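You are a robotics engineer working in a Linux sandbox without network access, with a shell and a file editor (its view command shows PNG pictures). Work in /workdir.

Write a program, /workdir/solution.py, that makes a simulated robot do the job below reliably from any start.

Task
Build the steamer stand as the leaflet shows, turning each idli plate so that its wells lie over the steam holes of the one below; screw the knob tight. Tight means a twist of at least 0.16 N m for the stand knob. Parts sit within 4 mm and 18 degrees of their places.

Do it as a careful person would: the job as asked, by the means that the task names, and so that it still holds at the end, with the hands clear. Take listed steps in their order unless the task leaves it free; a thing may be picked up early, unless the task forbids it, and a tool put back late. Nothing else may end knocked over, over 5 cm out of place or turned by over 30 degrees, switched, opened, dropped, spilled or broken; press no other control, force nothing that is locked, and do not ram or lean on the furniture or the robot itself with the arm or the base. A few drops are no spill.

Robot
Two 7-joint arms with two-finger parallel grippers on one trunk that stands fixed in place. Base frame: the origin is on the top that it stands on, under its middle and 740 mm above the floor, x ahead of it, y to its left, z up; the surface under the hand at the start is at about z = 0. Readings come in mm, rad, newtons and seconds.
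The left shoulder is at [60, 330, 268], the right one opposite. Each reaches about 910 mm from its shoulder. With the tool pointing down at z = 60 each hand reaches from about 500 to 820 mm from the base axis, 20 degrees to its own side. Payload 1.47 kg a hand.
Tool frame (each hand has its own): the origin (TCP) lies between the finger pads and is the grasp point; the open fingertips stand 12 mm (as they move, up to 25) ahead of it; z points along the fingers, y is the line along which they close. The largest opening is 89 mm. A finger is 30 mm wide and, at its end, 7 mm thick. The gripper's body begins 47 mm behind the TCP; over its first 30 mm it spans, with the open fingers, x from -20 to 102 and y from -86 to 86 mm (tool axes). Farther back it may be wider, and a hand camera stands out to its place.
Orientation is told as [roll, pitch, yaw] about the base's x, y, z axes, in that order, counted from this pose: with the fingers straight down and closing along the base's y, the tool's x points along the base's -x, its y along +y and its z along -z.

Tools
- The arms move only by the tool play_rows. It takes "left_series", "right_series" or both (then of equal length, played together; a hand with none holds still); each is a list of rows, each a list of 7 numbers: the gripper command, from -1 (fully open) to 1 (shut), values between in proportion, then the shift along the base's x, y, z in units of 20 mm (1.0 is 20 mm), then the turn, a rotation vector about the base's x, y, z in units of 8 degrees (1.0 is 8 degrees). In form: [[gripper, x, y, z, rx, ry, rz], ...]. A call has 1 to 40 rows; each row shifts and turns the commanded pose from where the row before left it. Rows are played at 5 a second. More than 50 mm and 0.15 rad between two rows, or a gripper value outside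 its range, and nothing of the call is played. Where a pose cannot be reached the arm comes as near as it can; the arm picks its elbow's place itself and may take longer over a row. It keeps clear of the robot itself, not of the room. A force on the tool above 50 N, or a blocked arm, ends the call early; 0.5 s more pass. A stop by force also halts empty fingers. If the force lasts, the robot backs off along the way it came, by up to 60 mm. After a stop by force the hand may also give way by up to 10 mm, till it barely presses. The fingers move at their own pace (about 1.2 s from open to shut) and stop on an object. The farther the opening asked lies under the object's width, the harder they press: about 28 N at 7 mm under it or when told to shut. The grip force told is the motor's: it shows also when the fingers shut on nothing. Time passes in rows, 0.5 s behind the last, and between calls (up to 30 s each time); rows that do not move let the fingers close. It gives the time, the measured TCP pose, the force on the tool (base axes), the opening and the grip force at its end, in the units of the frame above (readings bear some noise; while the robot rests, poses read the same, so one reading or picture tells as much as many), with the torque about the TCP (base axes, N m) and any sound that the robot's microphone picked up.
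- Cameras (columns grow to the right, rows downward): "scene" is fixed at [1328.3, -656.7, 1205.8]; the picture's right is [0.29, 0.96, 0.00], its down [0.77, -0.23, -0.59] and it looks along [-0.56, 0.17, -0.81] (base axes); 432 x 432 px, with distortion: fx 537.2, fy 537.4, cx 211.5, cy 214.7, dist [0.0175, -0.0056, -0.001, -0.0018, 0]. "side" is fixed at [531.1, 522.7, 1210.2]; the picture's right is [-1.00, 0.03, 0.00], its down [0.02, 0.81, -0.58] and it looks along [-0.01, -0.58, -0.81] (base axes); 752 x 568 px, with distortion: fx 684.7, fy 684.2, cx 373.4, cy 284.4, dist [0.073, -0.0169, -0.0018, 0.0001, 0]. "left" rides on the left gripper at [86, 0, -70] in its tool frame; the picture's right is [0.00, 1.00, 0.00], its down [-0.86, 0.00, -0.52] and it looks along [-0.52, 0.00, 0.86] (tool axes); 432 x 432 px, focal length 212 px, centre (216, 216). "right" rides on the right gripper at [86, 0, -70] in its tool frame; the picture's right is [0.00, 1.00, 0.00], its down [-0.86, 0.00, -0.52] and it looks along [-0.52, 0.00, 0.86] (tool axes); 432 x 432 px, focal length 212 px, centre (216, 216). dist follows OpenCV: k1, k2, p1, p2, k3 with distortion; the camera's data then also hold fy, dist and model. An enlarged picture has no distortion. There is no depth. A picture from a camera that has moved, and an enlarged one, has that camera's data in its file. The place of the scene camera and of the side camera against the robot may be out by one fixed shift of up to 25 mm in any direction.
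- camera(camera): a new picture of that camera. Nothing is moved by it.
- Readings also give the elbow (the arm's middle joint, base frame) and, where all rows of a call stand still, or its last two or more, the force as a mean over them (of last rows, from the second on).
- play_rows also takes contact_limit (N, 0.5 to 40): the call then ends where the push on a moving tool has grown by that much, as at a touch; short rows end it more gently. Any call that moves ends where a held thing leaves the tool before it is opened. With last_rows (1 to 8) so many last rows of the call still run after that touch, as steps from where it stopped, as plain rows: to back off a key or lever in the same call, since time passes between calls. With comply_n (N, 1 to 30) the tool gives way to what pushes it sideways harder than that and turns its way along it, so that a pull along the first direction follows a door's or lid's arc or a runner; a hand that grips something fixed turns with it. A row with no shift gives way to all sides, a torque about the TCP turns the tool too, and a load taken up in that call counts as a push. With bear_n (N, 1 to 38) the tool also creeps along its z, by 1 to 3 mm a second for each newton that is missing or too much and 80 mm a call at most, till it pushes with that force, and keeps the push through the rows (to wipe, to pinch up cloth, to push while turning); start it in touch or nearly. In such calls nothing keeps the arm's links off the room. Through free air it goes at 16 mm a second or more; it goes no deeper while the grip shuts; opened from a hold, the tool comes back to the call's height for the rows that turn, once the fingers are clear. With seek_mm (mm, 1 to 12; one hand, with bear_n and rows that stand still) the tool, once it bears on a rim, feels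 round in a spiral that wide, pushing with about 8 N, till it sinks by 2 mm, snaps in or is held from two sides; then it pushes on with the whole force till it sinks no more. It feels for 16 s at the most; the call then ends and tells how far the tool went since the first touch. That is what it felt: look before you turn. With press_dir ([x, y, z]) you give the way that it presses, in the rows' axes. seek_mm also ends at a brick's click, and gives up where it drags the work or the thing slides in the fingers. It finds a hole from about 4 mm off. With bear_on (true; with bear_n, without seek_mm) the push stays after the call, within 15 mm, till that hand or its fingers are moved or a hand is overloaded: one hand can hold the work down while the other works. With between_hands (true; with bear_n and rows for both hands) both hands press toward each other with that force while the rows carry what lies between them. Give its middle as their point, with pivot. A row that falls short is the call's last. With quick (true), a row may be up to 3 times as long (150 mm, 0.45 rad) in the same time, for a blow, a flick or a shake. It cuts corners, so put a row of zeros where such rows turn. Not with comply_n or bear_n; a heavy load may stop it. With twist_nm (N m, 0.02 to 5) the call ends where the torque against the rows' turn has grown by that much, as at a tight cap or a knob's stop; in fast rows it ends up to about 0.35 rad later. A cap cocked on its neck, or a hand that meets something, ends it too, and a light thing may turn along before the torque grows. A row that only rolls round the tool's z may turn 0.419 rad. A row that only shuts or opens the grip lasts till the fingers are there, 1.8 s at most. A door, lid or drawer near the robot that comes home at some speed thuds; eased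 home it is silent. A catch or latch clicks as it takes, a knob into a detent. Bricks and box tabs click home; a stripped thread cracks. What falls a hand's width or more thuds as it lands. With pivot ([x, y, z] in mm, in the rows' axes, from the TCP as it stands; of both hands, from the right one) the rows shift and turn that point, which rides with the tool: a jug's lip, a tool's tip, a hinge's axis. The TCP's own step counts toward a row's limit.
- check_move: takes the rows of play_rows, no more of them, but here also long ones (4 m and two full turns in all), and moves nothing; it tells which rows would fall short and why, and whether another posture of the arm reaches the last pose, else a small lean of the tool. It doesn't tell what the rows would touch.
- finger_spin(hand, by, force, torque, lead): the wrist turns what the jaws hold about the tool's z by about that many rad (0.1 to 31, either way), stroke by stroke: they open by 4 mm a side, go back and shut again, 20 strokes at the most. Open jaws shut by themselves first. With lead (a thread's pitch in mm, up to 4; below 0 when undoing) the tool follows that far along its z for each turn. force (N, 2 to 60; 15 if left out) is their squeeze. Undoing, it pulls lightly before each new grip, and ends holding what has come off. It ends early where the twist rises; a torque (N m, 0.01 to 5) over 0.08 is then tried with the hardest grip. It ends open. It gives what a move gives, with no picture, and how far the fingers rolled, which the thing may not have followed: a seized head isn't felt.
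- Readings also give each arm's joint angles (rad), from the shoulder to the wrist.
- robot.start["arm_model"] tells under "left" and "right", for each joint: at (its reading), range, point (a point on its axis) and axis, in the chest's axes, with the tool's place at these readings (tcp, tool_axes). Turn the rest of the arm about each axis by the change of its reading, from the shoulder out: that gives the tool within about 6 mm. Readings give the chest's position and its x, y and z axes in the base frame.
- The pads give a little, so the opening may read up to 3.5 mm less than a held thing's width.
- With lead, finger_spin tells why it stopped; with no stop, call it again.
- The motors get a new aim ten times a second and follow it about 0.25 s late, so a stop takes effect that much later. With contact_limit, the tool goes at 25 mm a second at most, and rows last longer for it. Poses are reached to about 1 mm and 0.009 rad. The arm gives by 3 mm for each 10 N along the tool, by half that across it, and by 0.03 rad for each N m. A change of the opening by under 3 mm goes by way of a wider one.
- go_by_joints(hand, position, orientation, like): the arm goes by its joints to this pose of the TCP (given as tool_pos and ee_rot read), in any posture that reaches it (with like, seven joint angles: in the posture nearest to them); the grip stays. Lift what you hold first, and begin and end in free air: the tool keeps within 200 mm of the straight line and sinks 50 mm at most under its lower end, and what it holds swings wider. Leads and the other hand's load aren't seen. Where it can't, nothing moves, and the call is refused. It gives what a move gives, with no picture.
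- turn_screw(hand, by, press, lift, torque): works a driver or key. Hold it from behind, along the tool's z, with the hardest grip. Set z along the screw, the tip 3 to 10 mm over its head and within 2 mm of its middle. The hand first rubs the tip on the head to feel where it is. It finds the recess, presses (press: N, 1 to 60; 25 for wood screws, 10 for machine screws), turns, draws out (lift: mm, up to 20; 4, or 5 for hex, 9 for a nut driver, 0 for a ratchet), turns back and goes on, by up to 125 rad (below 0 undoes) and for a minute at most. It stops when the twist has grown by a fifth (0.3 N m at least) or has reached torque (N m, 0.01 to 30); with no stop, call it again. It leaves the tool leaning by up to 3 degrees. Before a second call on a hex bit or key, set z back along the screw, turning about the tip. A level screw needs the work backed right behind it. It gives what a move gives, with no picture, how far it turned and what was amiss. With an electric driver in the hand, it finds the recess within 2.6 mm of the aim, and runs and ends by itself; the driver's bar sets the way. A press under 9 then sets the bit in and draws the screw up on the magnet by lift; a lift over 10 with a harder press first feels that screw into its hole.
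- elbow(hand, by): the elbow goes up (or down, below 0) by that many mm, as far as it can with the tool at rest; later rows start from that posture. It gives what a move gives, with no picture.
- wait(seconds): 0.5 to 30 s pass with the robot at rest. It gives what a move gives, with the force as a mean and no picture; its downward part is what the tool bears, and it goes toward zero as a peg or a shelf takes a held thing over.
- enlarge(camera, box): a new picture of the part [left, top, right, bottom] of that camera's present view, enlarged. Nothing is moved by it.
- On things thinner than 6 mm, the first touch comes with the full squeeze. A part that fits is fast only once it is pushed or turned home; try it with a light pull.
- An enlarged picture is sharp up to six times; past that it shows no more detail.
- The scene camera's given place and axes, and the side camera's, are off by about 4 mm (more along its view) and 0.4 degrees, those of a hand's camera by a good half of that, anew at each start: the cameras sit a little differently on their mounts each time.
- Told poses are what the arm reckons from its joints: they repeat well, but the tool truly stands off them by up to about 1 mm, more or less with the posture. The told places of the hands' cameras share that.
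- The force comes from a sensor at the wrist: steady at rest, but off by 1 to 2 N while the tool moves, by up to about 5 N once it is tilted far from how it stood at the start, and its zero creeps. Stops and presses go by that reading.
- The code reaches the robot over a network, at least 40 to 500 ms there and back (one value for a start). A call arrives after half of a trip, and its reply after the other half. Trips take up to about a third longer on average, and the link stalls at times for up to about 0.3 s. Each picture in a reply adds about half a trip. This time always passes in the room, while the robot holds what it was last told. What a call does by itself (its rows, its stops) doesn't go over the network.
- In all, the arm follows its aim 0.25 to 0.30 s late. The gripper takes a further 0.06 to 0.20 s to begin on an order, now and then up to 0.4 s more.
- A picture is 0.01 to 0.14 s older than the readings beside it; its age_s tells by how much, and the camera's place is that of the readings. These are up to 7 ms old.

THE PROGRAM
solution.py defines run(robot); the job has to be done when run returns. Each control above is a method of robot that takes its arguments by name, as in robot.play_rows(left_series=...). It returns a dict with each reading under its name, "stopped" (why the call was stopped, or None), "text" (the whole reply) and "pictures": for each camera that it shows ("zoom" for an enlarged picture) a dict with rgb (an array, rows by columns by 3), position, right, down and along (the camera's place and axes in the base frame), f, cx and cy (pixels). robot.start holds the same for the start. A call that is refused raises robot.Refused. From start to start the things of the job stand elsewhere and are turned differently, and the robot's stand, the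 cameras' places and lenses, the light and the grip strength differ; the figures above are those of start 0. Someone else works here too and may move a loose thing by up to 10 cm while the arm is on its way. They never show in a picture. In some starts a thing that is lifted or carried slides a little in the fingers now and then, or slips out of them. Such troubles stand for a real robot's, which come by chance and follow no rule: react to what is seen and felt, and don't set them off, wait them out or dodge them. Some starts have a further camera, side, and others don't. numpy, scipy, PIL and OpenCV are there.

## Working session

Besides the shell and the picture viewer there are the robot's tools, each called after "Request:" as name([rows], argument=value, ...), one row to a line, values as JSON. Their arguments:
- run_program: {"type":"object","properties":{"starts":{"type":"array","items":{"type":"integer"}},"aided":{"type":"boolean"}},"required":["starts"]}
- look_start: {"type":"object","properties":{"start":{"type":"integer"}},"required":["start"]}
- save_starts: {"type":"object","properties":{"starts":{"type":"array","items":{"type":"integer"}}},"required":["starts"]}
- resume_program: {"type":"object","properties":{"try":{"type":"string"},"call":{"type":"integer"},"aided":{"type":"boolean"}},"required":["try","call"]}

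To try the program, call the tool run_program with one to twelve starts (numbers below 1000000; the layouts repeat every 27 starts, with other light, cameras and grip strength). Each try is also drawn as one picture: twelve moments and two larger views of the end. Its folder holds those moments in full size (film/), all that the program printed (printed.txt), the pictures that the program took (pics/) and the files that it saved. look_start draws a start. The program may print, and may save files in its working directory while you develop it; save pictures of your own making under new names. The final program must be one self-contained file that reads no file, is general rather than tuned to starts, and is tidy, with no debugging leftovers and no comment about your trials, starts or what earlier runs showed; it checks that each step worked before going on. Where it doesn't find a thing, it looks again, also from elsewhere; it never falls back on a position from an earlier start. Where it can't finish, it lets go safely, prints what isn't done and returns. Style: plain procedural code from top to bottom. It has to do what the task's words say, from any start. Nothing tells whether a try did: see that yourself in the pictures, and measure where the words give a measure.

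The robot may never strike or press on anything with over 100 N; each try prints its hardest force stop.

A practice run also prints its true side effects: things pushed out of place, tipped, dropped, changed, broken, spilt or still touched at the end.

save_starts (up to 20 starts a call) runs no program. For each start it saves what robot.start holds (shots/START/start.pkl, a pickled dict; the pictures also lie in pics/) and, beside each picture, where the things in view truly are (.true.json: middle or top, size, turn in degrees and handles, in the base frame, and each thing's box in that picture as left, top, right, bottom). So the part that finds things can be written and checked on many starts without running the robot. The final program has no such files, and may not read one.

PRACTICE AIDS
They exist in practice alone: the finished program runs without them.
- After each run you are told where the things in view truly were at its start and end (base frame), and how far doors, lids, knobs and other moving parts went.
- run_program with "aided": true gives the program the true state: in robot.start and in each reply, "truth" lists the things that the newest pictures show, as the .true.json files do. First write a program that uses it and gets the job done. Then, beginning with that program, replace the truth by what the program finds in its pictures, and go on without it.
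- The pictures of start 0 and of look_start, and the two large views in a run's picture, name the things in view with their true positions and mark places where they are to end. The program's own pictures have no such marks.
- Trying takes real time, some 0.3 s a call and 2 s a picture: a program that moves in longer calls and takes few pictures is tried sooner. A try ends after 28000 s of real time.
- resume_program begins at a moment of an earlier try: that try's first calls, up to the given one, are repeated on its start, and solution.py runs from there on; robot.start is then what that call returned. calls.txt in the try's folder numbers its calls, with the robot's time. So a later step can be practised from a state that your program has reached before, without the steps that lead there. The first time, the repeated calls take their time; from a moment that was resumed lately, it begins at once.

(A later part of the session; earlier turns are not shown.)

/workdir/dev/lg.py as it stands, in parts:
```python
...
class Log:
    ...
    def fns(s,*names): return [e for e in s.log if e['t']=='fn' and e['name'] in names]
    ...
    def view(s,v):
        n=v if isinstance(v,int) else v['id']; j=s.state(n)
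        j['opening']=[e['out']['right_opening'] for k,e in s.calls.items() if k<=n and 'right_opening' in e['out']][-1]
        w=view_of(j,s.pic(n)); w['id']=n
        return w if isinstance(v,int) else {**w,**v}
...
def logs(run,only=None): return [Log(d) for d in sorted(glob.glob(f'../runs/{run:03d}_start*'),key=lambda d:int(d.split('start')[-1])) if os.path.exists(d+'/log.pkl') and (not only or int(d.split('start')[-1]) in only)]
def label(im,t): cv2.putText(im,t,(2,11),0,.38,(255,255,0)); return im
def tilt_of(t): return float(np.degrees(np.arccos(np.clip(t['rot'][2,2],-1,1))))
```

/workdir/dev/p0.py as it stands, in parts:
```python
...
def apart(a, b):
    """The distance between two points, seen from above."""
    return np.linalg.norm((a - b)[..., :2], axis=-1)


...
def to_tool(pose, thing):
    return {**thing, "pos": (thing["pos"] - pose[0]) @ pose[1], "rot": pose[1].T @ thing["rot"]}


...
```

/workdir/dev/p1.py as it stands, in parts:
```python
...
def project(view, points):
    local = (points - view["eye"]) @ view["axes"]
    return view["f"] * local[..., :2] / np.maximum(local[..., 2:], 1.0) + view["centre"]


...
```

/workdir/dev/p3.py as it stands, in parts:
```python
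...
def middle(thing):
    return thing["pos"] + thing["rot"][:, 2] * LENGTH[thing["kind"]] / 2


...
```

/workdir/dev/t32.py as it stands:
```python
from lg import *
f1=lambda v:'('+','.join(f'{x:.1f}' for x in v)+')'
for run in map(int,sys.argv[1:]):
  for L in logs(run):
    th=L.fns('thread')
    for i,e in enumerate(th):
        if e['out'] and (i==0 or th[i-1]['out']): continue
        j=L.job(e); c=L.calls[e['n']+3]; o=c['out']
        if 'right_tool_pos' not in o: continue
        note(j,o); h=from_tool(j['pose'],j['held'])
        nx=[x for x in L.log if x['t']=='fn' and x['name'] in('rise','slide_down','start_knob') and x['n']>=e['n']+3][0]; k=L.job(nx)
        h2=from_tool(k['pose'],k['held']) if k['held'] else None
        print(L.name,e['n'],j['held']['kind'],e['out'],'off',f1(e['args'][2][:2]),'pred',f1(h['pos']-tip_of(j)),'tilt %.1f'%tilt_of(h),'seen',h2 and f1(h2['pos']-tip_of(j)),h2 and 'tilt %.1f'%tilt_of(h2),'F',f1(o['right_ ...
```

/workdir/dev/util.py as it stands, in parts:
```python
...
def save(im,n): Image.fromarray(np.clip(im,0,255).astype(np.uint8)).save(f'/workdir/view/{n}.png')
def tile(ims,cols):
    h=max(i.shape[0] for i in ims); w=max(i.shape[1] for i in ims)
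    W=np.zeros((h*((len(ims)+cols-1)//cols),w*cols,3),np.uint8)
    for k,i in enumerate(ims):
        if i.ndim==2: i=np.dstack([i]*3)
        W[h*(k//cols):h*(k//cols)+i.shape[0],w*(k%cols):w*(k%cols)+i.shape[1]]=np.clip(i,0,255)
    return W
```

View /workdir/runs/023_start168/film.png

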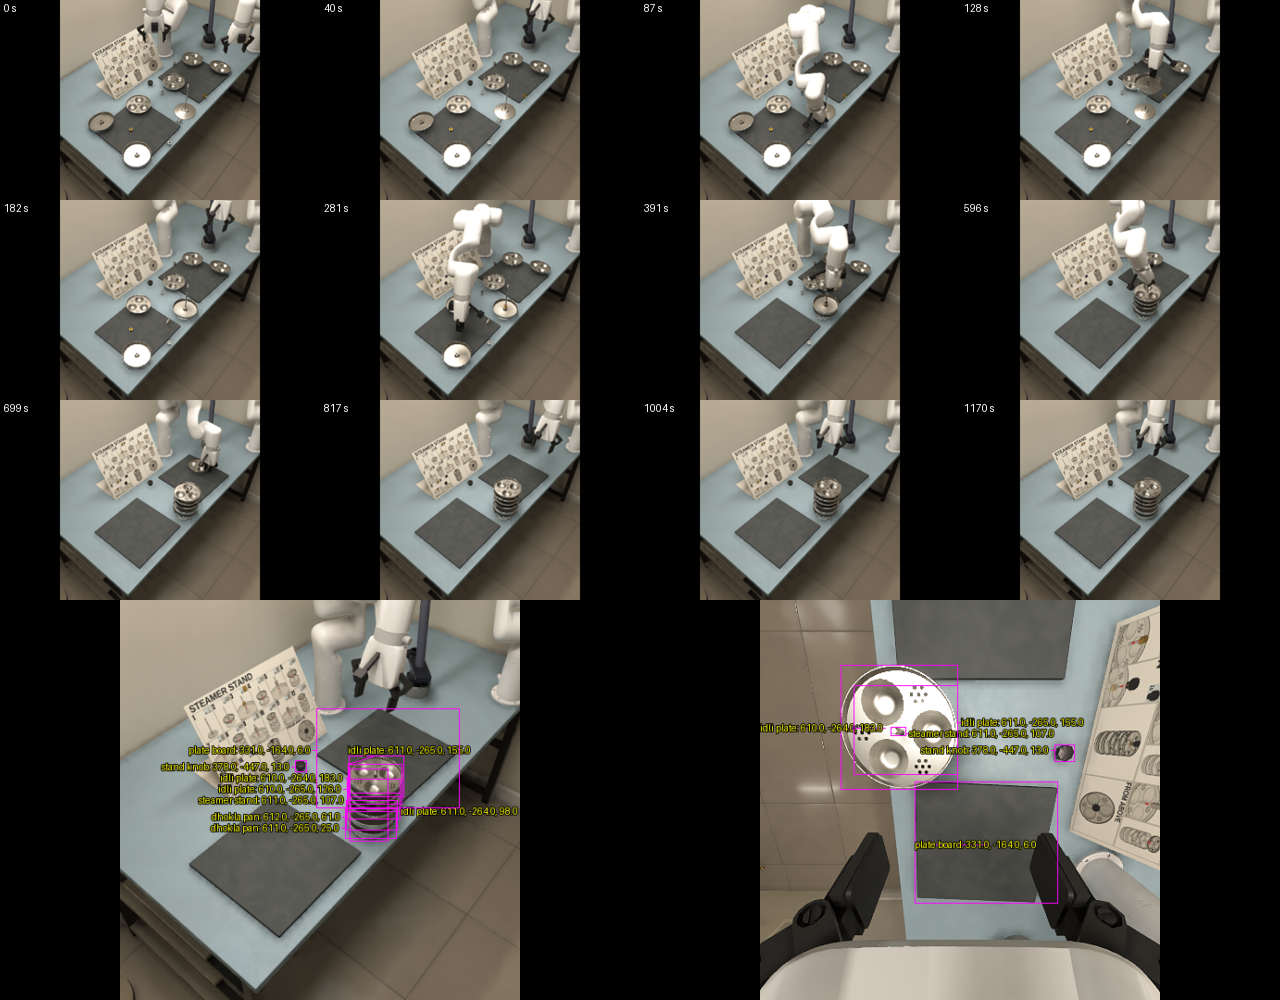

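```bash
cd /workdir/dev && cat > t36.py <<'E'
from lg import *
import collections
f1=lambda v:'('+','.join(f'{x:.0f}' for x in v)+')'
N=collections.Counter()
for run in map(int,sys.argv[1:]):
  for L in logs(run):
    takes=L.fns('take')
    for i,e in enumerate(takes):
        g=e['args'][1]; t=g['thing']; lean=round(np.degrees(np.arccos(min(1,-g['pose'][1][2,2]))))
        end=min([x['n'] for x in L.fns('let_go','take') if x['n']>e['n']]+[max(L.calls)])
        ops=[(n,L.calls[n]['out']) for n in range(e['n']+3,end+1) if 'right_opening' in L.calls[n]['out']]
        N[t['kind'],lean//10*10]+=1
        z=[(n,o) for n,o in ops if o['right_opening']<1]
        if not z and e['out']: continue
        nx=[x for x in L.fns('fetch') if x['n']>e['n']]
        new=[u for u in nx[0]['job']['loose'] if u['kind']==t['kind'] and all(apart(u['pos'],w['pos'])>6 for w in e['job']['loose'] if apart(w['pos'],t['pos'])>3)] if nx else []
        what='blocked' if not z else 'EMPTY' if z[0][0]==e['n']+3 else f"LOST at +{z[0][0]-e['n']-3} {L.calls[z[0][0]]['name'][:4]}"
        print(run,L.name,e['n'],t['kind'],f1(middle(t)),'lean',lean,'hold',f1(middle(to_tool(g['pose'],t))),what,'-> found',[(round(float(apart(u['pos'],t['pos']))),round(tilt_of(u))) for u in new])
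print(sorted(N.items()))
E
python t36.py 19 20 21 23; python tr.py 23 176 7 36 f | cut -c1-100; python tr.py 23 170 284 296 | cut -c1-130; python tr.py 23 179 166 184 | cut -c1-130 | grep -v enl; python t32.py 23
```

```text
19 109 81 short (435,-212,19) lean 40 hold (12,0,23) EMPTY -> found [(90, 0)]
20 137 129 long (432,-351,13) lean 40 hold (6,-0,22) LOST at +1 play -> found [(3, 0)]
20 142 83 short (693,-248,7) lean 40 hold (12,0,23) EMPTY -> found [(57, 0)]
20 149 208 idli (327,21,25) lean 0 hold (0,68,27) EMPTY -> found [(75, 1)]
20 152 68 pan (723,-719,24) lean 8 hold (0,66,30) LOST at +2 play -> found [(4, 0)]
20 154 327 idli (151,-148,21) lean 4 hold (-0,66,40) LOST at +15 play -> found []
21 167 279 idli (293,-10,25) lean 1 hold (0,68,27) EMPTY -> found [(51, 0)]
21 172 181 long (644,-167,13) lean 32 hold (0,0,24) EMPTY -> found [(91, 0)]
21 175 341 short (666,-225,7) lean 0 hold (0,0,22) EMPTY -> found [(65, 0)]
21 182 302 long (808,-355,13) lean 15 hold (0,0,22) EMPTY -> found [(83, 0)]
21 184 160 idli (320,33,25) lean 0 hold (0,68,27) EMPTY -> found [(63, 0)]
23 162 200 idli (407,-203,26) lean 0 hold (-0,68,27) LOST at +1 play -> found [(3, 0)]
23 164 104 pan (872,-469,23) lean 14 hold (0,64,38) EMPTY -> found [(97, 0)]
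23 164 196 idli (628,-444,26) lean 0 hold (0,68,27) LOST at +2 play -> found [(30, 1)]
23 164 267 long (586,-128,13) lean 32 hold (-0,0,24) LOST at +2 play -> found [(11, 90)]
23 164 411 long (735,-391,25) lean 0 hold (0,-0,22) LOST at +1 play -> found [(13, 0)]
23 166 312 idli (591,-479,24) lean 0 hold (0,68,27) EMPTY -> found [(98, 1)]
23 168 140 short (517,-131,19) lean 40 hold (12,-0,23) LOST at +1 play -> found []
23 168 497 idli (181,-149,25) lean 0 hold (0,68,27) LOST at +4 go_b -> found [(78, 1)]
23 174 75 pan (723,-683,23) lean 8 hold (0,66,30) LOST at +2 play -> found [(4, 0)]
23 174 124 pan (725,-687,23) lean 8 hold (-0,66,30) LOST at +1 play -> found [(1, 0)]
23 188 307 idli (223,-159,26) lean 0 hold (0,68,27) LOST at +4 go_b -> found [(223, 1)]
[(('idli', 0), 155), (('idli', 10), 14), (('knob', 0), 37), (('knob', 10), 4), (('knob', 20), 1), (('knob', 30), 2), (('long', 0), 30), (('long', 10), 15), (('long', 20), 36), (('long', 30), 45), (('long', 40), 40), (('long', 50), 1), (('pan', 0), 44), (('pan', 10), 27), (('pan', 20), 13), (('short', 0), 28), (('short', 10), 8), (('short', 20), 5), (('short', 40), 43)]
  7 find_stand True 
  10 rod_in tip (474.5,-335.3,0.1) tilt 0 s0.74 
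  10 calibrate False 
  12 rod_in tip (472.4,-355.3,0.0) tilt 0 s0.25 
  14 rod_in tip (481.9,-332.1,0.1) tilt 0 s0.32 
  16 rod_in tip (466.2,-325.5,0.0) tilt 0 s0.26 
  18 rod_in tip (475.2,-346.7,0.0) tilt 0 s0.30 
  20 rod_in tip (484.3,-347.4,0.0) tilt 0 s0.19 
  22 rod_in tip (453.4,-327.2,0.0) tilt 0 s0.28 
  22 find_stand True 
  25 rod_in tip (418.7,-329.3,0.1) tilt 0 s0.74 
  25 calibrate True 
  27 rod_in tip (419.5,-328.4,0.2) tilt 0 s0.52 
  29 rod_in tip (420.1,-329.2,0.2) tilt 0 s0.59 
  31 rod_in tip (418.6,-328.5,0.2) tilt 0 s0.53 
  33 rod_in tip (418.1,-327.1,0.1) tilt 0 s0.79 
  35 rod_in tip (418.7,-328.0,0.2) tilt 0 s0.62 
  35 survey None cpu6
284 enlarge
  284 rod_in tip (402.4,-418.1,-0.0) tilt 0 s0.76 
285 enlarge
  285 disc_in idli (402.0,-417.6,155.7) tilt 0 s0.73 
  285 add_part True cpu11
  285 rise True 
  285 fetch False 
  285 plan_grasp long (636.5,-291.0,8.6) cost 159 open 31 lean 57 
286 524s play 1 (396.0,-443.9,294.9) F(0.0,0.5,1.0) o 31.0 
287 526s go_b  (420.1,-451.4,319.8) F(0.0,0.5,1.1) o 31.0 
288 529s go_b  (628.4,-258.2,134.1) F(-0.3,-0.1,0.6) o 31.0 
  288 look_again False 
289 enlarge
  289 small_part_in long (633.0,-290.8,9.1) tilt 90 s0.41 
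  289 look_round None cpu10
  289 rise True 
290 531s play 1 (628.3,-258.5,134.0) F(-0.5,-0.2,0.7) T 0.08 j7 2.274 o 88.9 
  290 find_stand True 
291 534s go_b  (505.0,-264.5,351.6) F(-0.3,0.2,1.0) o 88.9 
292 camera
293 enlarge
  293 rod_in tip (401.7,-418.0,0.0) tilt 0 s0.87 
294 enlarge
  294 disc_in idli (401.3,-418.1,156.5) tilt 1 s0.75 
  294 survey None cpu10
295 538s go_b  (505.2,-264.5,351.4) F(-0.1,0.0,0.7) o 88.9 
296 camera
166 228s play 6 (599.3,-293.2,273.1) F(-0.2,-0.4,-0.6) o 4.0 
  167 rod_in tip (528.4,-374.2,-0.3) tilt 0 s0.79 
  167 measure_held True 
  168 thread False 
169 230s play 5 (596.7,-384.4,262.2) F(-0.2,-0.4,-0.3) o 4.0 
170 232s play 5 contact=4 (597.9,-384.0,247.5) F(-0.1,-0.4,-0.5) o 4.0 
171 234s play 10 contact=6 (597.8,-384.2,236.2) F(-1.2,-0.6,-0.5) o 3.6 
  171 measure_held True 
  172 rise True 
173 236s play 5 (598.0,-383.8,281.2) F(-0.1,-0.3,-1.0) o 3.6 
  173 plan_threading 60 
174 238s go_b  (492.4,-348.2,275.6) F(-0.1,-0.3,-0.5) o 3.6 
  174 sight_rod True 
  175 rod_in tip (527.9,-373.4,-0.2) tilt 0 s0.82 
176 240s play 6 (600.4,-293.9,276.4) F(0.1,-0.5,-0.5) o 3.6 
  177 rod_in tip (528.5,-373.9,-0.2) tilt 0 s0.80 
  177 measure_held True 
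  178 thread True 
179 242s play 5 (596.3,-384.1,262.0) F(-0.2,-0.2,-0.3) o 3.6 
180 244s play 5 contact=4 (596.7,-383.4,246.2) F(0.2,-0.5,-0.2) o 3.6 
181 246s play 9 contact=6 (596.7,-383.5,236.4) F(-0.1,-0.5,-0.2) o 3.6 
  181 measure_held True 
  182 slide_down None 
183 252s play 22 contact=8 (596.9,-383.7,133.5) F(-0.1,-0.6,-0.5) o 3.6 
184 254s play 10 contact=2.5 (597.0,-383.4,125.1) F(0.5,-0.2,0.8) o 3.6 
  184 let_go None 
179 168 idli False off (0.0,0.0) pred (0.4,0.4,-7.7) tilt 0.1 seen (0.2,0.3,-3.8) tilt 3.2 F (-1.2,-0.6,-0.5)  
179 178 idli True off (0.0,0.0) pred (-0.0,0.0,-7.4) tilt 0.3 seen (-0.1,0.4,-7.0) tilt 0.7 F (-0.1,-0.5,-0.2)  
```

```bash
cd /workdir/dev && cat > t37.py <<'E'
from lg import *
ims=[]
for L in logs(23)+logs(21):
    lf=L.end['leaflets'][0]
    P=np.array([(3-138*u,y,267*u) for u,y in((1,-215),(1,215),(0,215),(0,-215))])@lf['rot'].T+lf['pos']
    c=[]
    for n,e in L.calls.items():
        if e['name']=='camera' and n<60:
            v=L.view(n); px=project(v,P); c.append((np.abs(px-np.clip(px,0,432)).sum(),n,v,px))
    _,n,v,px=min(c,key=lambda t:t[:2])
    p=L.start['pictures']['scene']; v=dict(eye=np.array(p['position'],float),axes=np.array([p['right'],p['down'],p['along']],float).T,f=p['f'],centre=np.array([p['cx'],p['cy']]),rgb=p['rgb']); px=project(v,P)
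    H=cv2.getPerspectiveTransform(np.float32(px),np.float32([(0,0),(330,0),(330,230),(0,230)]))
    ims.append(label(cv2.warpPerspective(np.uint8(v['rgb']),H,(330,230),flags=cv2.INTER_CUBIC),L.name))
save(tile(ims,4),'a')
E
python t37.py; python -m pyflakes ../solution.py 2>&1 | head; cat p0.py p1.py p2.py p3.py p4.py > /tmp/s.py; awk 'length>120{print FILENAME": "FNR": "length}' p0.py p1.py p2.py p3.py p4.py; python - <<'E'
import ast,re,collections
s=open('/tmp/s.py').read(); t=ast.parse(s)
names=[n.name for n in t.body if isinstance(n,ast.FunctionDef)]+[x.id for n in t.body if isinstance(n,ast.Assign) for x in ast.walk(n.targets[0]) if isinstance(x,ast.Name)]
use=collections.Counter(x.id for x in ast.walk(t) if isinstance(x,ast.Name) and isinstance(x.ctx,ast.Load))
print('unused',[n for n in names if not use[n]])
for f in t.body:
    if isinstance(f,ast.FunctionDef):
        st={x.id for x in ast.walk(f) if isinstance(x,ast.Name) and isinstance(x.ctx,ast.Store)}|{a.arg for x in ast.walk(f) if isinstance(x,ast.arguments) for a in x.args}
        ld={x.id for x in ast.walk(f) if isinstance(x,ast.Name) and isinstance(x.ctx,ast.Load)}
        if st-ld-{'_'}: print('unused local',f.name,st-ld-{'_'})
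        if st&set(names): print('shadows',f.name,st&set(names))
E
```

```text
python3.13: No module named pyflakes
p2.py: 77: 121
p2.py: 166: 121
p2.py: 227: 122
p2.py: 357: 122
p3.py: 58: 124
p3.py: 99: 121
p3.py: 217: 121
p4.py: 56: 127
p4.py: 70: 125
p4.py: 146: 122
p4.py: 158: 121
p4.py: 161: 125
p4.py: 258: 122
p4.py: 275: 126
p4.py: 312: 123
p4.py: 441: 123
unused ['run']
shadows is_vacant {'place'}
shadows find_parts {'place'}
shadows find_stand {'place'}
shadows holds {'place'}
shadows side_grasps {'place'}
shadows set_down {'place'}
```

View /workdir/view/a.png

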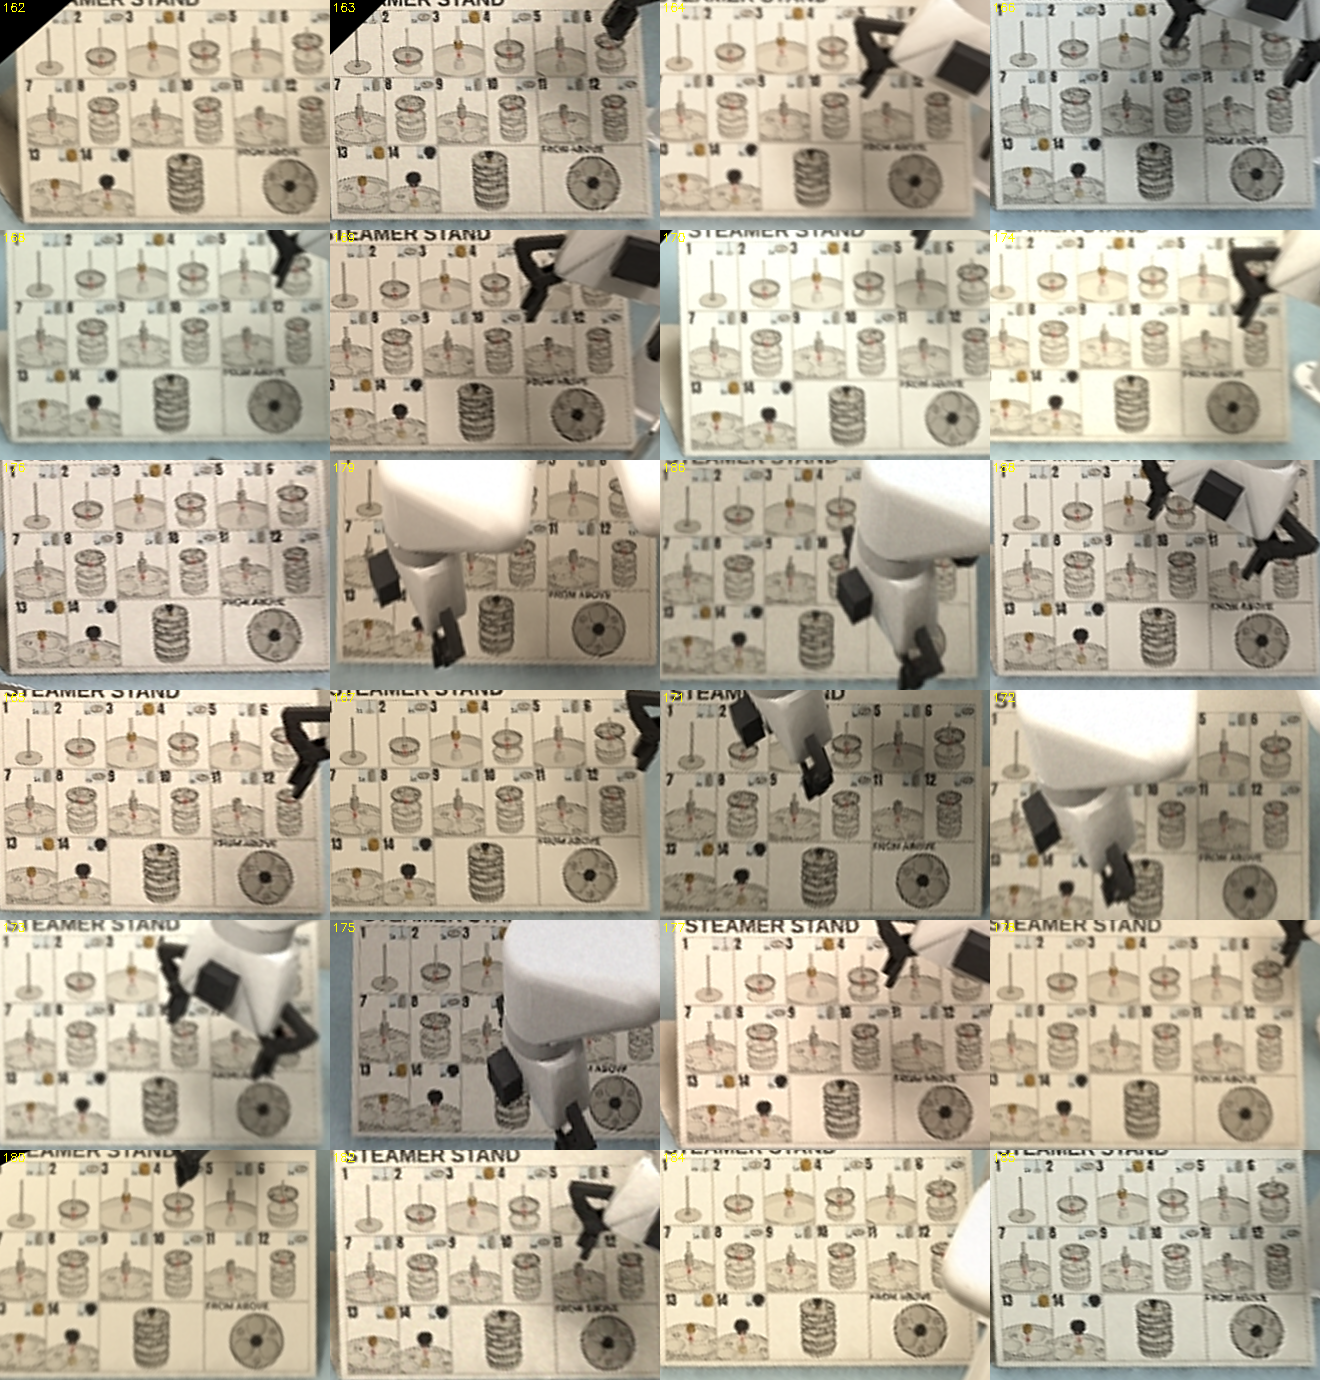

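```bash
cd /workdir && cat dev/mk.sh && wc -l dev/p?.py && cat dev/p0.py dev/p1.py
```

```text
cd /workdir/dev; if [ "$1" = final ]; then cat p0.py p1.py p2.py p3.py p4.py > ../solution.py; else cat p0.py p1.py p2.py p3.py p4.py $1 dbg.py > ../solution.py; fi; python -m py_compile ../solution.py; wc -l ../solution.py
   83 dev/p0.py
  231 dev/p1.py
  369 dev/p2.py
  229 dev/p3.py
  614 dev/p4.py
 1526 total
"""Builds the steamer stand with the right arm, guided by its hand camera.

Lengths are in mm. A pose is a pair of a position and a rotation matrix in the base frame.
A thing is a dict with its kind and its pose ("pos", "rot"). The origin of a part is the lower
mouth of its hole, and its z runs up along that hole.
"""
from functools import lru_cache

import cv2
import numpy as np
from scipy.ndimage import map_coordinates, maximum_filter
from scipy.optimize import least_squares
from scipy.spatial.transform import Rotation

X, Y, Z = np.eye(3)


# ---------------------------------------------------------------- geometry

def unit(vectors):
    return vectors / np.maximum(np.linalg.norm(vectors, axis=-1, keepdims=True), 1e-9)


def turned(rotvec):
    return Rotation.from_rotvec(rotvec).as_matrix()


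def about(axis, degrees):
    return turned(axis * np.radians(degrees))


def rotvec_of(rot):
    return Rotation.from_matrix(rot).as_rotvec()


def swing(source, target):
    """The shortest turn from one direction to another, as a rotation vector."""
    normal = np.cross(source, target)
    return unit(normal) * np.arctan2(np.linalg.norm(normal), source @ target)


def heading(vector):
    return np.degrees(np.arctan2(vector[1], vector[0]))


def wrapped(degrees, period=360):
    return (degrees + period / 2) % period - period / 2


def apart(a, b):
    """The distance between two points, seen from above."""
    return np.linalg.norm((a - b)[..., :2], axis=-1)


def circle(radius, z, count, x=0.0, y=0.0, lobes=0.0):
    angles = np.arange(count) * 2 * np.pi / count
    radii = radius + lobes * np.cos(8 * angles)
    return np.column_stack([x + radii * np.cos(angles), y + radii * np.sin(angles), np.full(count, float(z))])


def polyline(corners, step):
    corners = np.array(corners, float)
    return np.vstack([np.linspace(a, b, int(np.linalg.norm(b - a) / step), endpoint=False)
                      for a, b in zip(corners, corners[1:])])


def thing_at(kind, pos, rot=np.eye(3)):
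    return {"kind": kind, "pos": np.array(pos, float), "rot": rot}


def to_tool(pose, thing):
    return {**thing, "pos": (thing["pos"] - pose[0]) @ pose[1], "rot": pose[1].T @ thing["rot"]}


def from_tool(pose, thing):
    return {**thing, "pos": pose[1] @ thing["pos"] + pose[0], "rot": pose[1] @ thing["rot"]}


def pose_that_puts(held, pos, rot):
    """The pose of the tool at which a thing, given in the tool's frame, stands so."""
    tool = rot @ held["rot"].T
    return pos - tool @ held["pos"], tool


# ---------------------------------------------------------------- what the things look like

def edge(points, face=1, wall=None, bead=0.0):
    """Rows of point, tangent, wall normal, face side and bead radius for a closed edge.

    The edge shows where its face (1 up, -1 down) or its wall faces the camera. wall is the rise
    of that wall's normal in degrees, 0 being outward. A bead's outline lies beside its middle line.
    """
    tangents = unit(np.roll(points, -1, 0) - np.roll(points, 1, 0))
    normals = np.zeros_like(points)
    if wall is not None:
        normals = np.cross(tangents, Z) * np.cos(np.radians(wall)) + Z * np.sin(np.radians(wall))
    return np.column_stack([points, tangents, normals, np.tile([face, bead], (len(points), 1))])


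def rim_edges(radius, z, count):
    return [edge(circle(radius, z, count), bead=side) for side in (0.7, -0.7)]


def spacer_edges(length):
    return [edge(circle(8.8, length, 32), 1, 0), edge(circle(5.35, length, 24), 1),
            edge(circle(8.8, 0, 32), -1, 0), edge(circle(5.35, 0, 24), -1)]


def idli_edges():
    steam_holes = [hole for angle in (60, 180, 300)
                   for hole in np.vstack([49 * X, circle(8.6, 0, 6, x=49)]) @ about(Z, angle).T]
    return [edge(circle(4.5, 1.3, 24)), *rim_edges(70.2, 9.5, 30),
            *(edge(circle(WELL_RADIUS, 1.3, 30, x, y)) for x, y, _ in WELLS),
            *(edge(circle(2.35, 1.3, 5, x, y)) for x, y, _ in steam_holes)]


WELLS, WELL_RADIUS = circle(38.55, 0, 3), 25.8
BOARD_HALF, BOARD_TOP = 162.5, 12.0
BOARD_RIM = polyline([(x * BOARD_HALF, y * BOARD_HALF, BOARD_TOP)
                      for x, y in ((1, 1), (-1, 1), (-1, -1), (1, -1), (1, 1))], 5)
ROD_TOP = 214.0
EDGES = {kind: np.vstack(edges) for kind, edges in {
    "board": [edge(BOARD_RIM[::2], 0, 168), edge(BOARD_RIM[::2] * [1, 1, 0], 0, 0)],
    "leaflet": [edge(polyline([(-30, -210, 60), (0, -210, 2), (0, 210, 2), (-30, 210, 60)], 6))[1:-1]],
    "rim": [edge(circle(69.1, 0, 60))],
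    "foot": [edge(circle(60.8, 3.5, 60))],
    "stand": [edge(circle(60.8, 3.5, 60)), edge(circle(13.1, 13, 16))],
    "tip": [edge(circle(3, ROD_TOP, 32), 1, 0), edge(circle(3.9, ROD_TOP - 1.6, 16), 0, 60)],
    "pan": [*rim_edges(69, 21.2, 60), edge(circle(64.5, 3.1, 60), 0, 165), edge(circle(12.3, 3.1, 20), 0, 12),
            edge(circle(8.4, 22, 24)), edge(circle(4.5, 22, 24))],
    "idli": idli_edges(),
    "long": spacer_edges(26),
    "short": spacer_edges(14),
    "knob": [edge(circle(15.6, 25.5, 48, lobes=0.65), 1, 0), edge(circle(16.6, 11.5, 48, lobes=0.85), -1, -30),
             edge(circle(9.4, 0, 32), -1, -40)],
}.items()}
# Round walls, whose outline depends on the viewpoint: radius, lower end, upper end, points a side.
WALLS = {"stand": [(4, 25, 205, 20)], "tip": [(4, 180, 194, 6), (3.95, 197, 211, 8)], "long": [(9, 2, 24, 12)],
         "short": [(9, 2, 12, 8)], "knob": [(16, 12, 23, 10), (9.5, 1, 7, 6)]}


def outline(thing, eye):
    """The points and tangents of the edges of a thing that show from the eye."""
    eye = (eye - thing["pos"]) @ thing["rot"]
    rows = EDGES[thing["kind"]]
    sight = unit(eye - rows[:, :3])
    facing = (sight[:, 2] * rows[:, 9] > 0.1) | (np.sum(sight * rows[:, 6:9], 1) > 0.1)
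    points = [(rows[:, :3] + unit(np.cross(rows[:, 3:6], sight)) * rows[:, 10:])[facing]]
    tangents = [rows[facing, 3:6]]
    for radius, low, high, count in WALLS.get(thing["kind"], []):
        if (high - low) * np.hypot(*unit(eye)[:2]) > 0.55 * radius:
            for side in (radius, -radius):
                points.append(unit(np.cross(Z, eye)) * side + np.outer(np.linspace(low, high, count), Z))
                tangents.append(np.tile(Z, (count, 1)))
    return np.vstack(points) @ thing["rot"].T + thing["pos"], np.vstack(tangents) @ thing["rot"].T


# ---------------------------------------------------------------- finding things in pictures

def project(view, points):
    local = (points - view["eye"]) @ view["axes"]
    return view["f"] * local[..., :2] / np.maximum(local[..., 2:], 1.0) + view["centre"]


def sight_line(view, pixel):
    return unit(view["axes"] @ np.append((pixel - view["centre"]) / view["f"], 1))


def point_at_height(view, pixel, z):
    ray = sight_line(view, pixel)
    return view["eye"] + ray * (z - view["eye"][2]) / ray[2]


def crossing(views, points):
    """The place nearest to the lines from each view's eye through its point."""
    across = [np.eye(3) - np.outer(*[unit(point - view["eye"])] * 2) for view, point in zip(views, points)]
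    return np.linalg.solve(sum(across), sum(matrix @ point for matrix, point in zip(across, points)))


def is_shown(view, pixels):
    return map_coordinates(view["clear"], np.atleast_2d(pixels).T[::-1], order=0) > 0


def drawn_outline(view, thing):
    """The outline's points that the view shows, with their pixels and the edge normals there."""
    points, tangents = outline(thing, view["eye"])
    pixels = project(view, points)
    along = unit(project(view, points + 0.1 * tangents) - pixels)
    shown = is_shown(view, pixels)
    return points[shown], pixels[shown], (along[:, ::-1] * [1, -1])[shown], len(points)


def from_above(view, half=420, scale=1.5):
    """The same view as a camera at that place would see it looking straight down."""
    size = int(2 * half / scale)
    level = {"eye": view["eye"], "axes": np.diag([1.0, -1.0, -1.0]), "f": view["eye"][2] / scale,
             "centre": np.full(2, size / 2)}
    lens = [np.array([[v["f"], 0, v["centre"][0]], [0, v["f"], v["centre"][1]], [0, 0, 1]]) @ v["axes"].T
            for v in (level, view)]
    warp = lens[0] @ np.linalg.inv(lens[1])
    level["rgb"] = cv2.warpPerspective(view["rgb"], warp, (size, size), borderMode=cv2.BORDER_REPLICATE)
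    level["clear"] = cv2.warpPerspective(view["clear"], warp, (size, size), flags=cv2.INTER_NEAREST)
    return level


def edge_field(view, tint=None):
    """Edge directions as complex numbers, near 1 in size on a clear edge.

    With a tint, they point to where that mix of colours grows. Without, their angle is doubled,
    so that it does not matter which side of an edge is the brighter.
    """
    smooth = cv2.GaussianBlur(view["rgb"], (0, 0), 1.5)
    slope = (cv2.Sobel(smooth, -1, 1, 0) + 1j * cv2.Sobel(smooth, -1, 0, 1)) / 8
    field, faint = (np.mean(slope ** 2, 2), 3.0) if tint is None else (slope @ np.float32(tint), 2.0)
    return field / (np.abs(field) + faint) * view["clear"]


def match_map(view, field, thing, reach, power=2):
    """How well the thing's outline lies on edges, for each shift of up to reach pixels."""
    points, tangents = outline(thing, view["eye"])
    pixels = project(view, points)
    along = unit(project(view, points + 0.1 * tangents) - pixels)
    weights = ((along[:, 1] + 1j * along[:, 0]) ** power).astype(np.complex64)
    size = 2 * reach + 1
    total = np.zeros((size, size), np.float32)
    for (u, v), weight in zip(np.rint(pixels).astype(int) - reach, weights):
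        patch = field[max(v, 0):max(v + size, 0), max(u, 0):max(u + size, 0)]
        top, left = max(-v, 0), max(-u, 0)
        total[top:top + patch.shape[0], left:left + patch.shape[1]] += (patch * weight).real
    return total / len(points)


def shifted(view, thing, shift):
    """The thing moved so that it shifts by so many pixels in the view: level, unless seen from the side."""
    sight = outline(thing, view["eye"])[0].mean(0) - view["eye"]
    ray = sight_line(view, project(view, view["eye"] + sight) + shift)
    normal = Z if abs(unit(sight)[2]) > 0.45 else sight
    return {**thing, "pos": thing["pos"] + ray * (sight @ normal) / (ray @ normal) - sight}


def peaks(scores, least, spacing):
    """The pixels of the local maxima of a map, best first."""
    rows, columns = np.nonzero((scores == maximum_filter(scores, spacing)) & (scores > least))
    return np.column_stack([columns, rows])[np.argsort(-scores[rows, columns])]


def matches(view, field, guesses, reach, power=2):
    """The guesses, each shifted by up to reach mm to where it matches best, the best of them first."""
    found = []
    for guess in guesses:
        depth = (outline(guess, view["eye"])[0].mean(0) - view["eye"]) @ view["axes"][:, 2]
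        pixels = int(reach * view["f"] / max(depth, 60))
        _, score, _, at = cv2.minMaxLoc(match_map(view, field, guess, pixels, power))
        found.append({**shifted(view, guess, np.array(at) - pixels), "score": score})
    return sorted(found, key=lambda thing: -thing["score"])


def best(things):
    return max(things, key=lambda thing: thing["score"])


def edge_offsets(view, pixels, normals, reach):
    """How far along each normal the nearest clear edge lies, and how clear it is (0 to 1)."""
    steps = np.arange(-reach - 1, reach + 1.1, 0.5)
    at = (pixels[:, None] + normals[:, None] * steps[:, None]).astype(np.float32)
    aside = (normals[:, None, ::-1] * [1, -1]).astype(np.float32)
    smooth = cv2.GaussianBlur(view["rgb"], (0, 0), 0.8)
    profile = np.mean([cv2.remap(smooth, at + aside * k, None, cv2.INTER_LINEAR, borderMode=cv2.BORDER_REPLICATE)
                       for k in (-1, 0, 1)], 0)
    slope = np.sqrt(np.mean((profile[:, 2:] - profile[:, :-2]) ** 2, 2))
    before, here, after, steps = slope[:, :-2], slope[:, 1:-1], slope[:, 2:], steps[2:-2]
    merit = np.sqrt(here) * ((here >= before) & (here > after)) * np.exp(-(steps / reach) ** 2)
    peak = np.arange(len(pixels)), merit.argmax(1)
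    bend = np.minimum(before[peak] - 2 * here[peak] + after[peak], -1e-6)
    offsets = steps[peak[1]] + np.clip(0.25 * (before[peak] - after[peak]) / bend, -0.25, 0.25)
    return offsets, (merit[peak] > 0) * here[peak] ** 2 / (here[peak] ** 2 + 6)


def fitted(views, guess, slack, axes=np.eye(3)):
    """The pose near the guess at which the thing's outline lies on the edges in all the views.

    slack tells how far off the guess may be along (mm) and about (degrees) the given axes.
    The result's score is the share of the outline that was found.
    """
    thing = dict(guess)
    slack = np.concatenate([slack[:3], np.radians(slack[3:])]) + 1e-6
    change = np.zeros(6)
    for reach in (8, 6, 4, 3, 2, 2):
        slopes, offsets, clarity, expected = [], [], [], 0
        for view in views:
            points, pixels, normals, count = drawn_outline(view, thing)
            expected += count
            if len(points):
                motions = [*axes.T, *(np.cross(axis, points - thing["pos"]) for axis in axes.T)]
                slopes.append(np.column_stack([np.sum((project(view, points + 1e-3 * motion) - pixels) * normals, 1)
                                               for motion in motions]) * 1e3)
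                found = edge_offsets(view, pixels, normals, reach)
                offsets.append(found[0])
                clarity.append(found[1])
        if not slopes:
            return {**guess, "score": 0.0}
        slopes, offsets, clarity = np.vstack(slopes), np.concatenate(offsets), np.concatenate(clarity)
        step = np.zeros(6)
        for _ in range(5):
            weights = 0.2 * clarity / (1 + ((offsets - slopes @ step) / (0.3 * reach)) ** 2) ** 2
            step = np.linalg.solve((slopes.T * weights) @ slopes + np.diag(slack ** -2),
                                   (slopes.T * weights) @ offsets - change / slack ** 2)
        change += step
        thing["pos"] = thing["pos"] + axes @ step[:3]
        thing["rot"] = turned(axes @ step[3:]) @ thing["rot"]
    on_edge = clarity * np.exp(-((offsets - slopes @ step) / 1.2) ** 2)
    thing["score"] = on_edge.sum() / max(len(on_edge), 0.4 * expected)
    return thing
```

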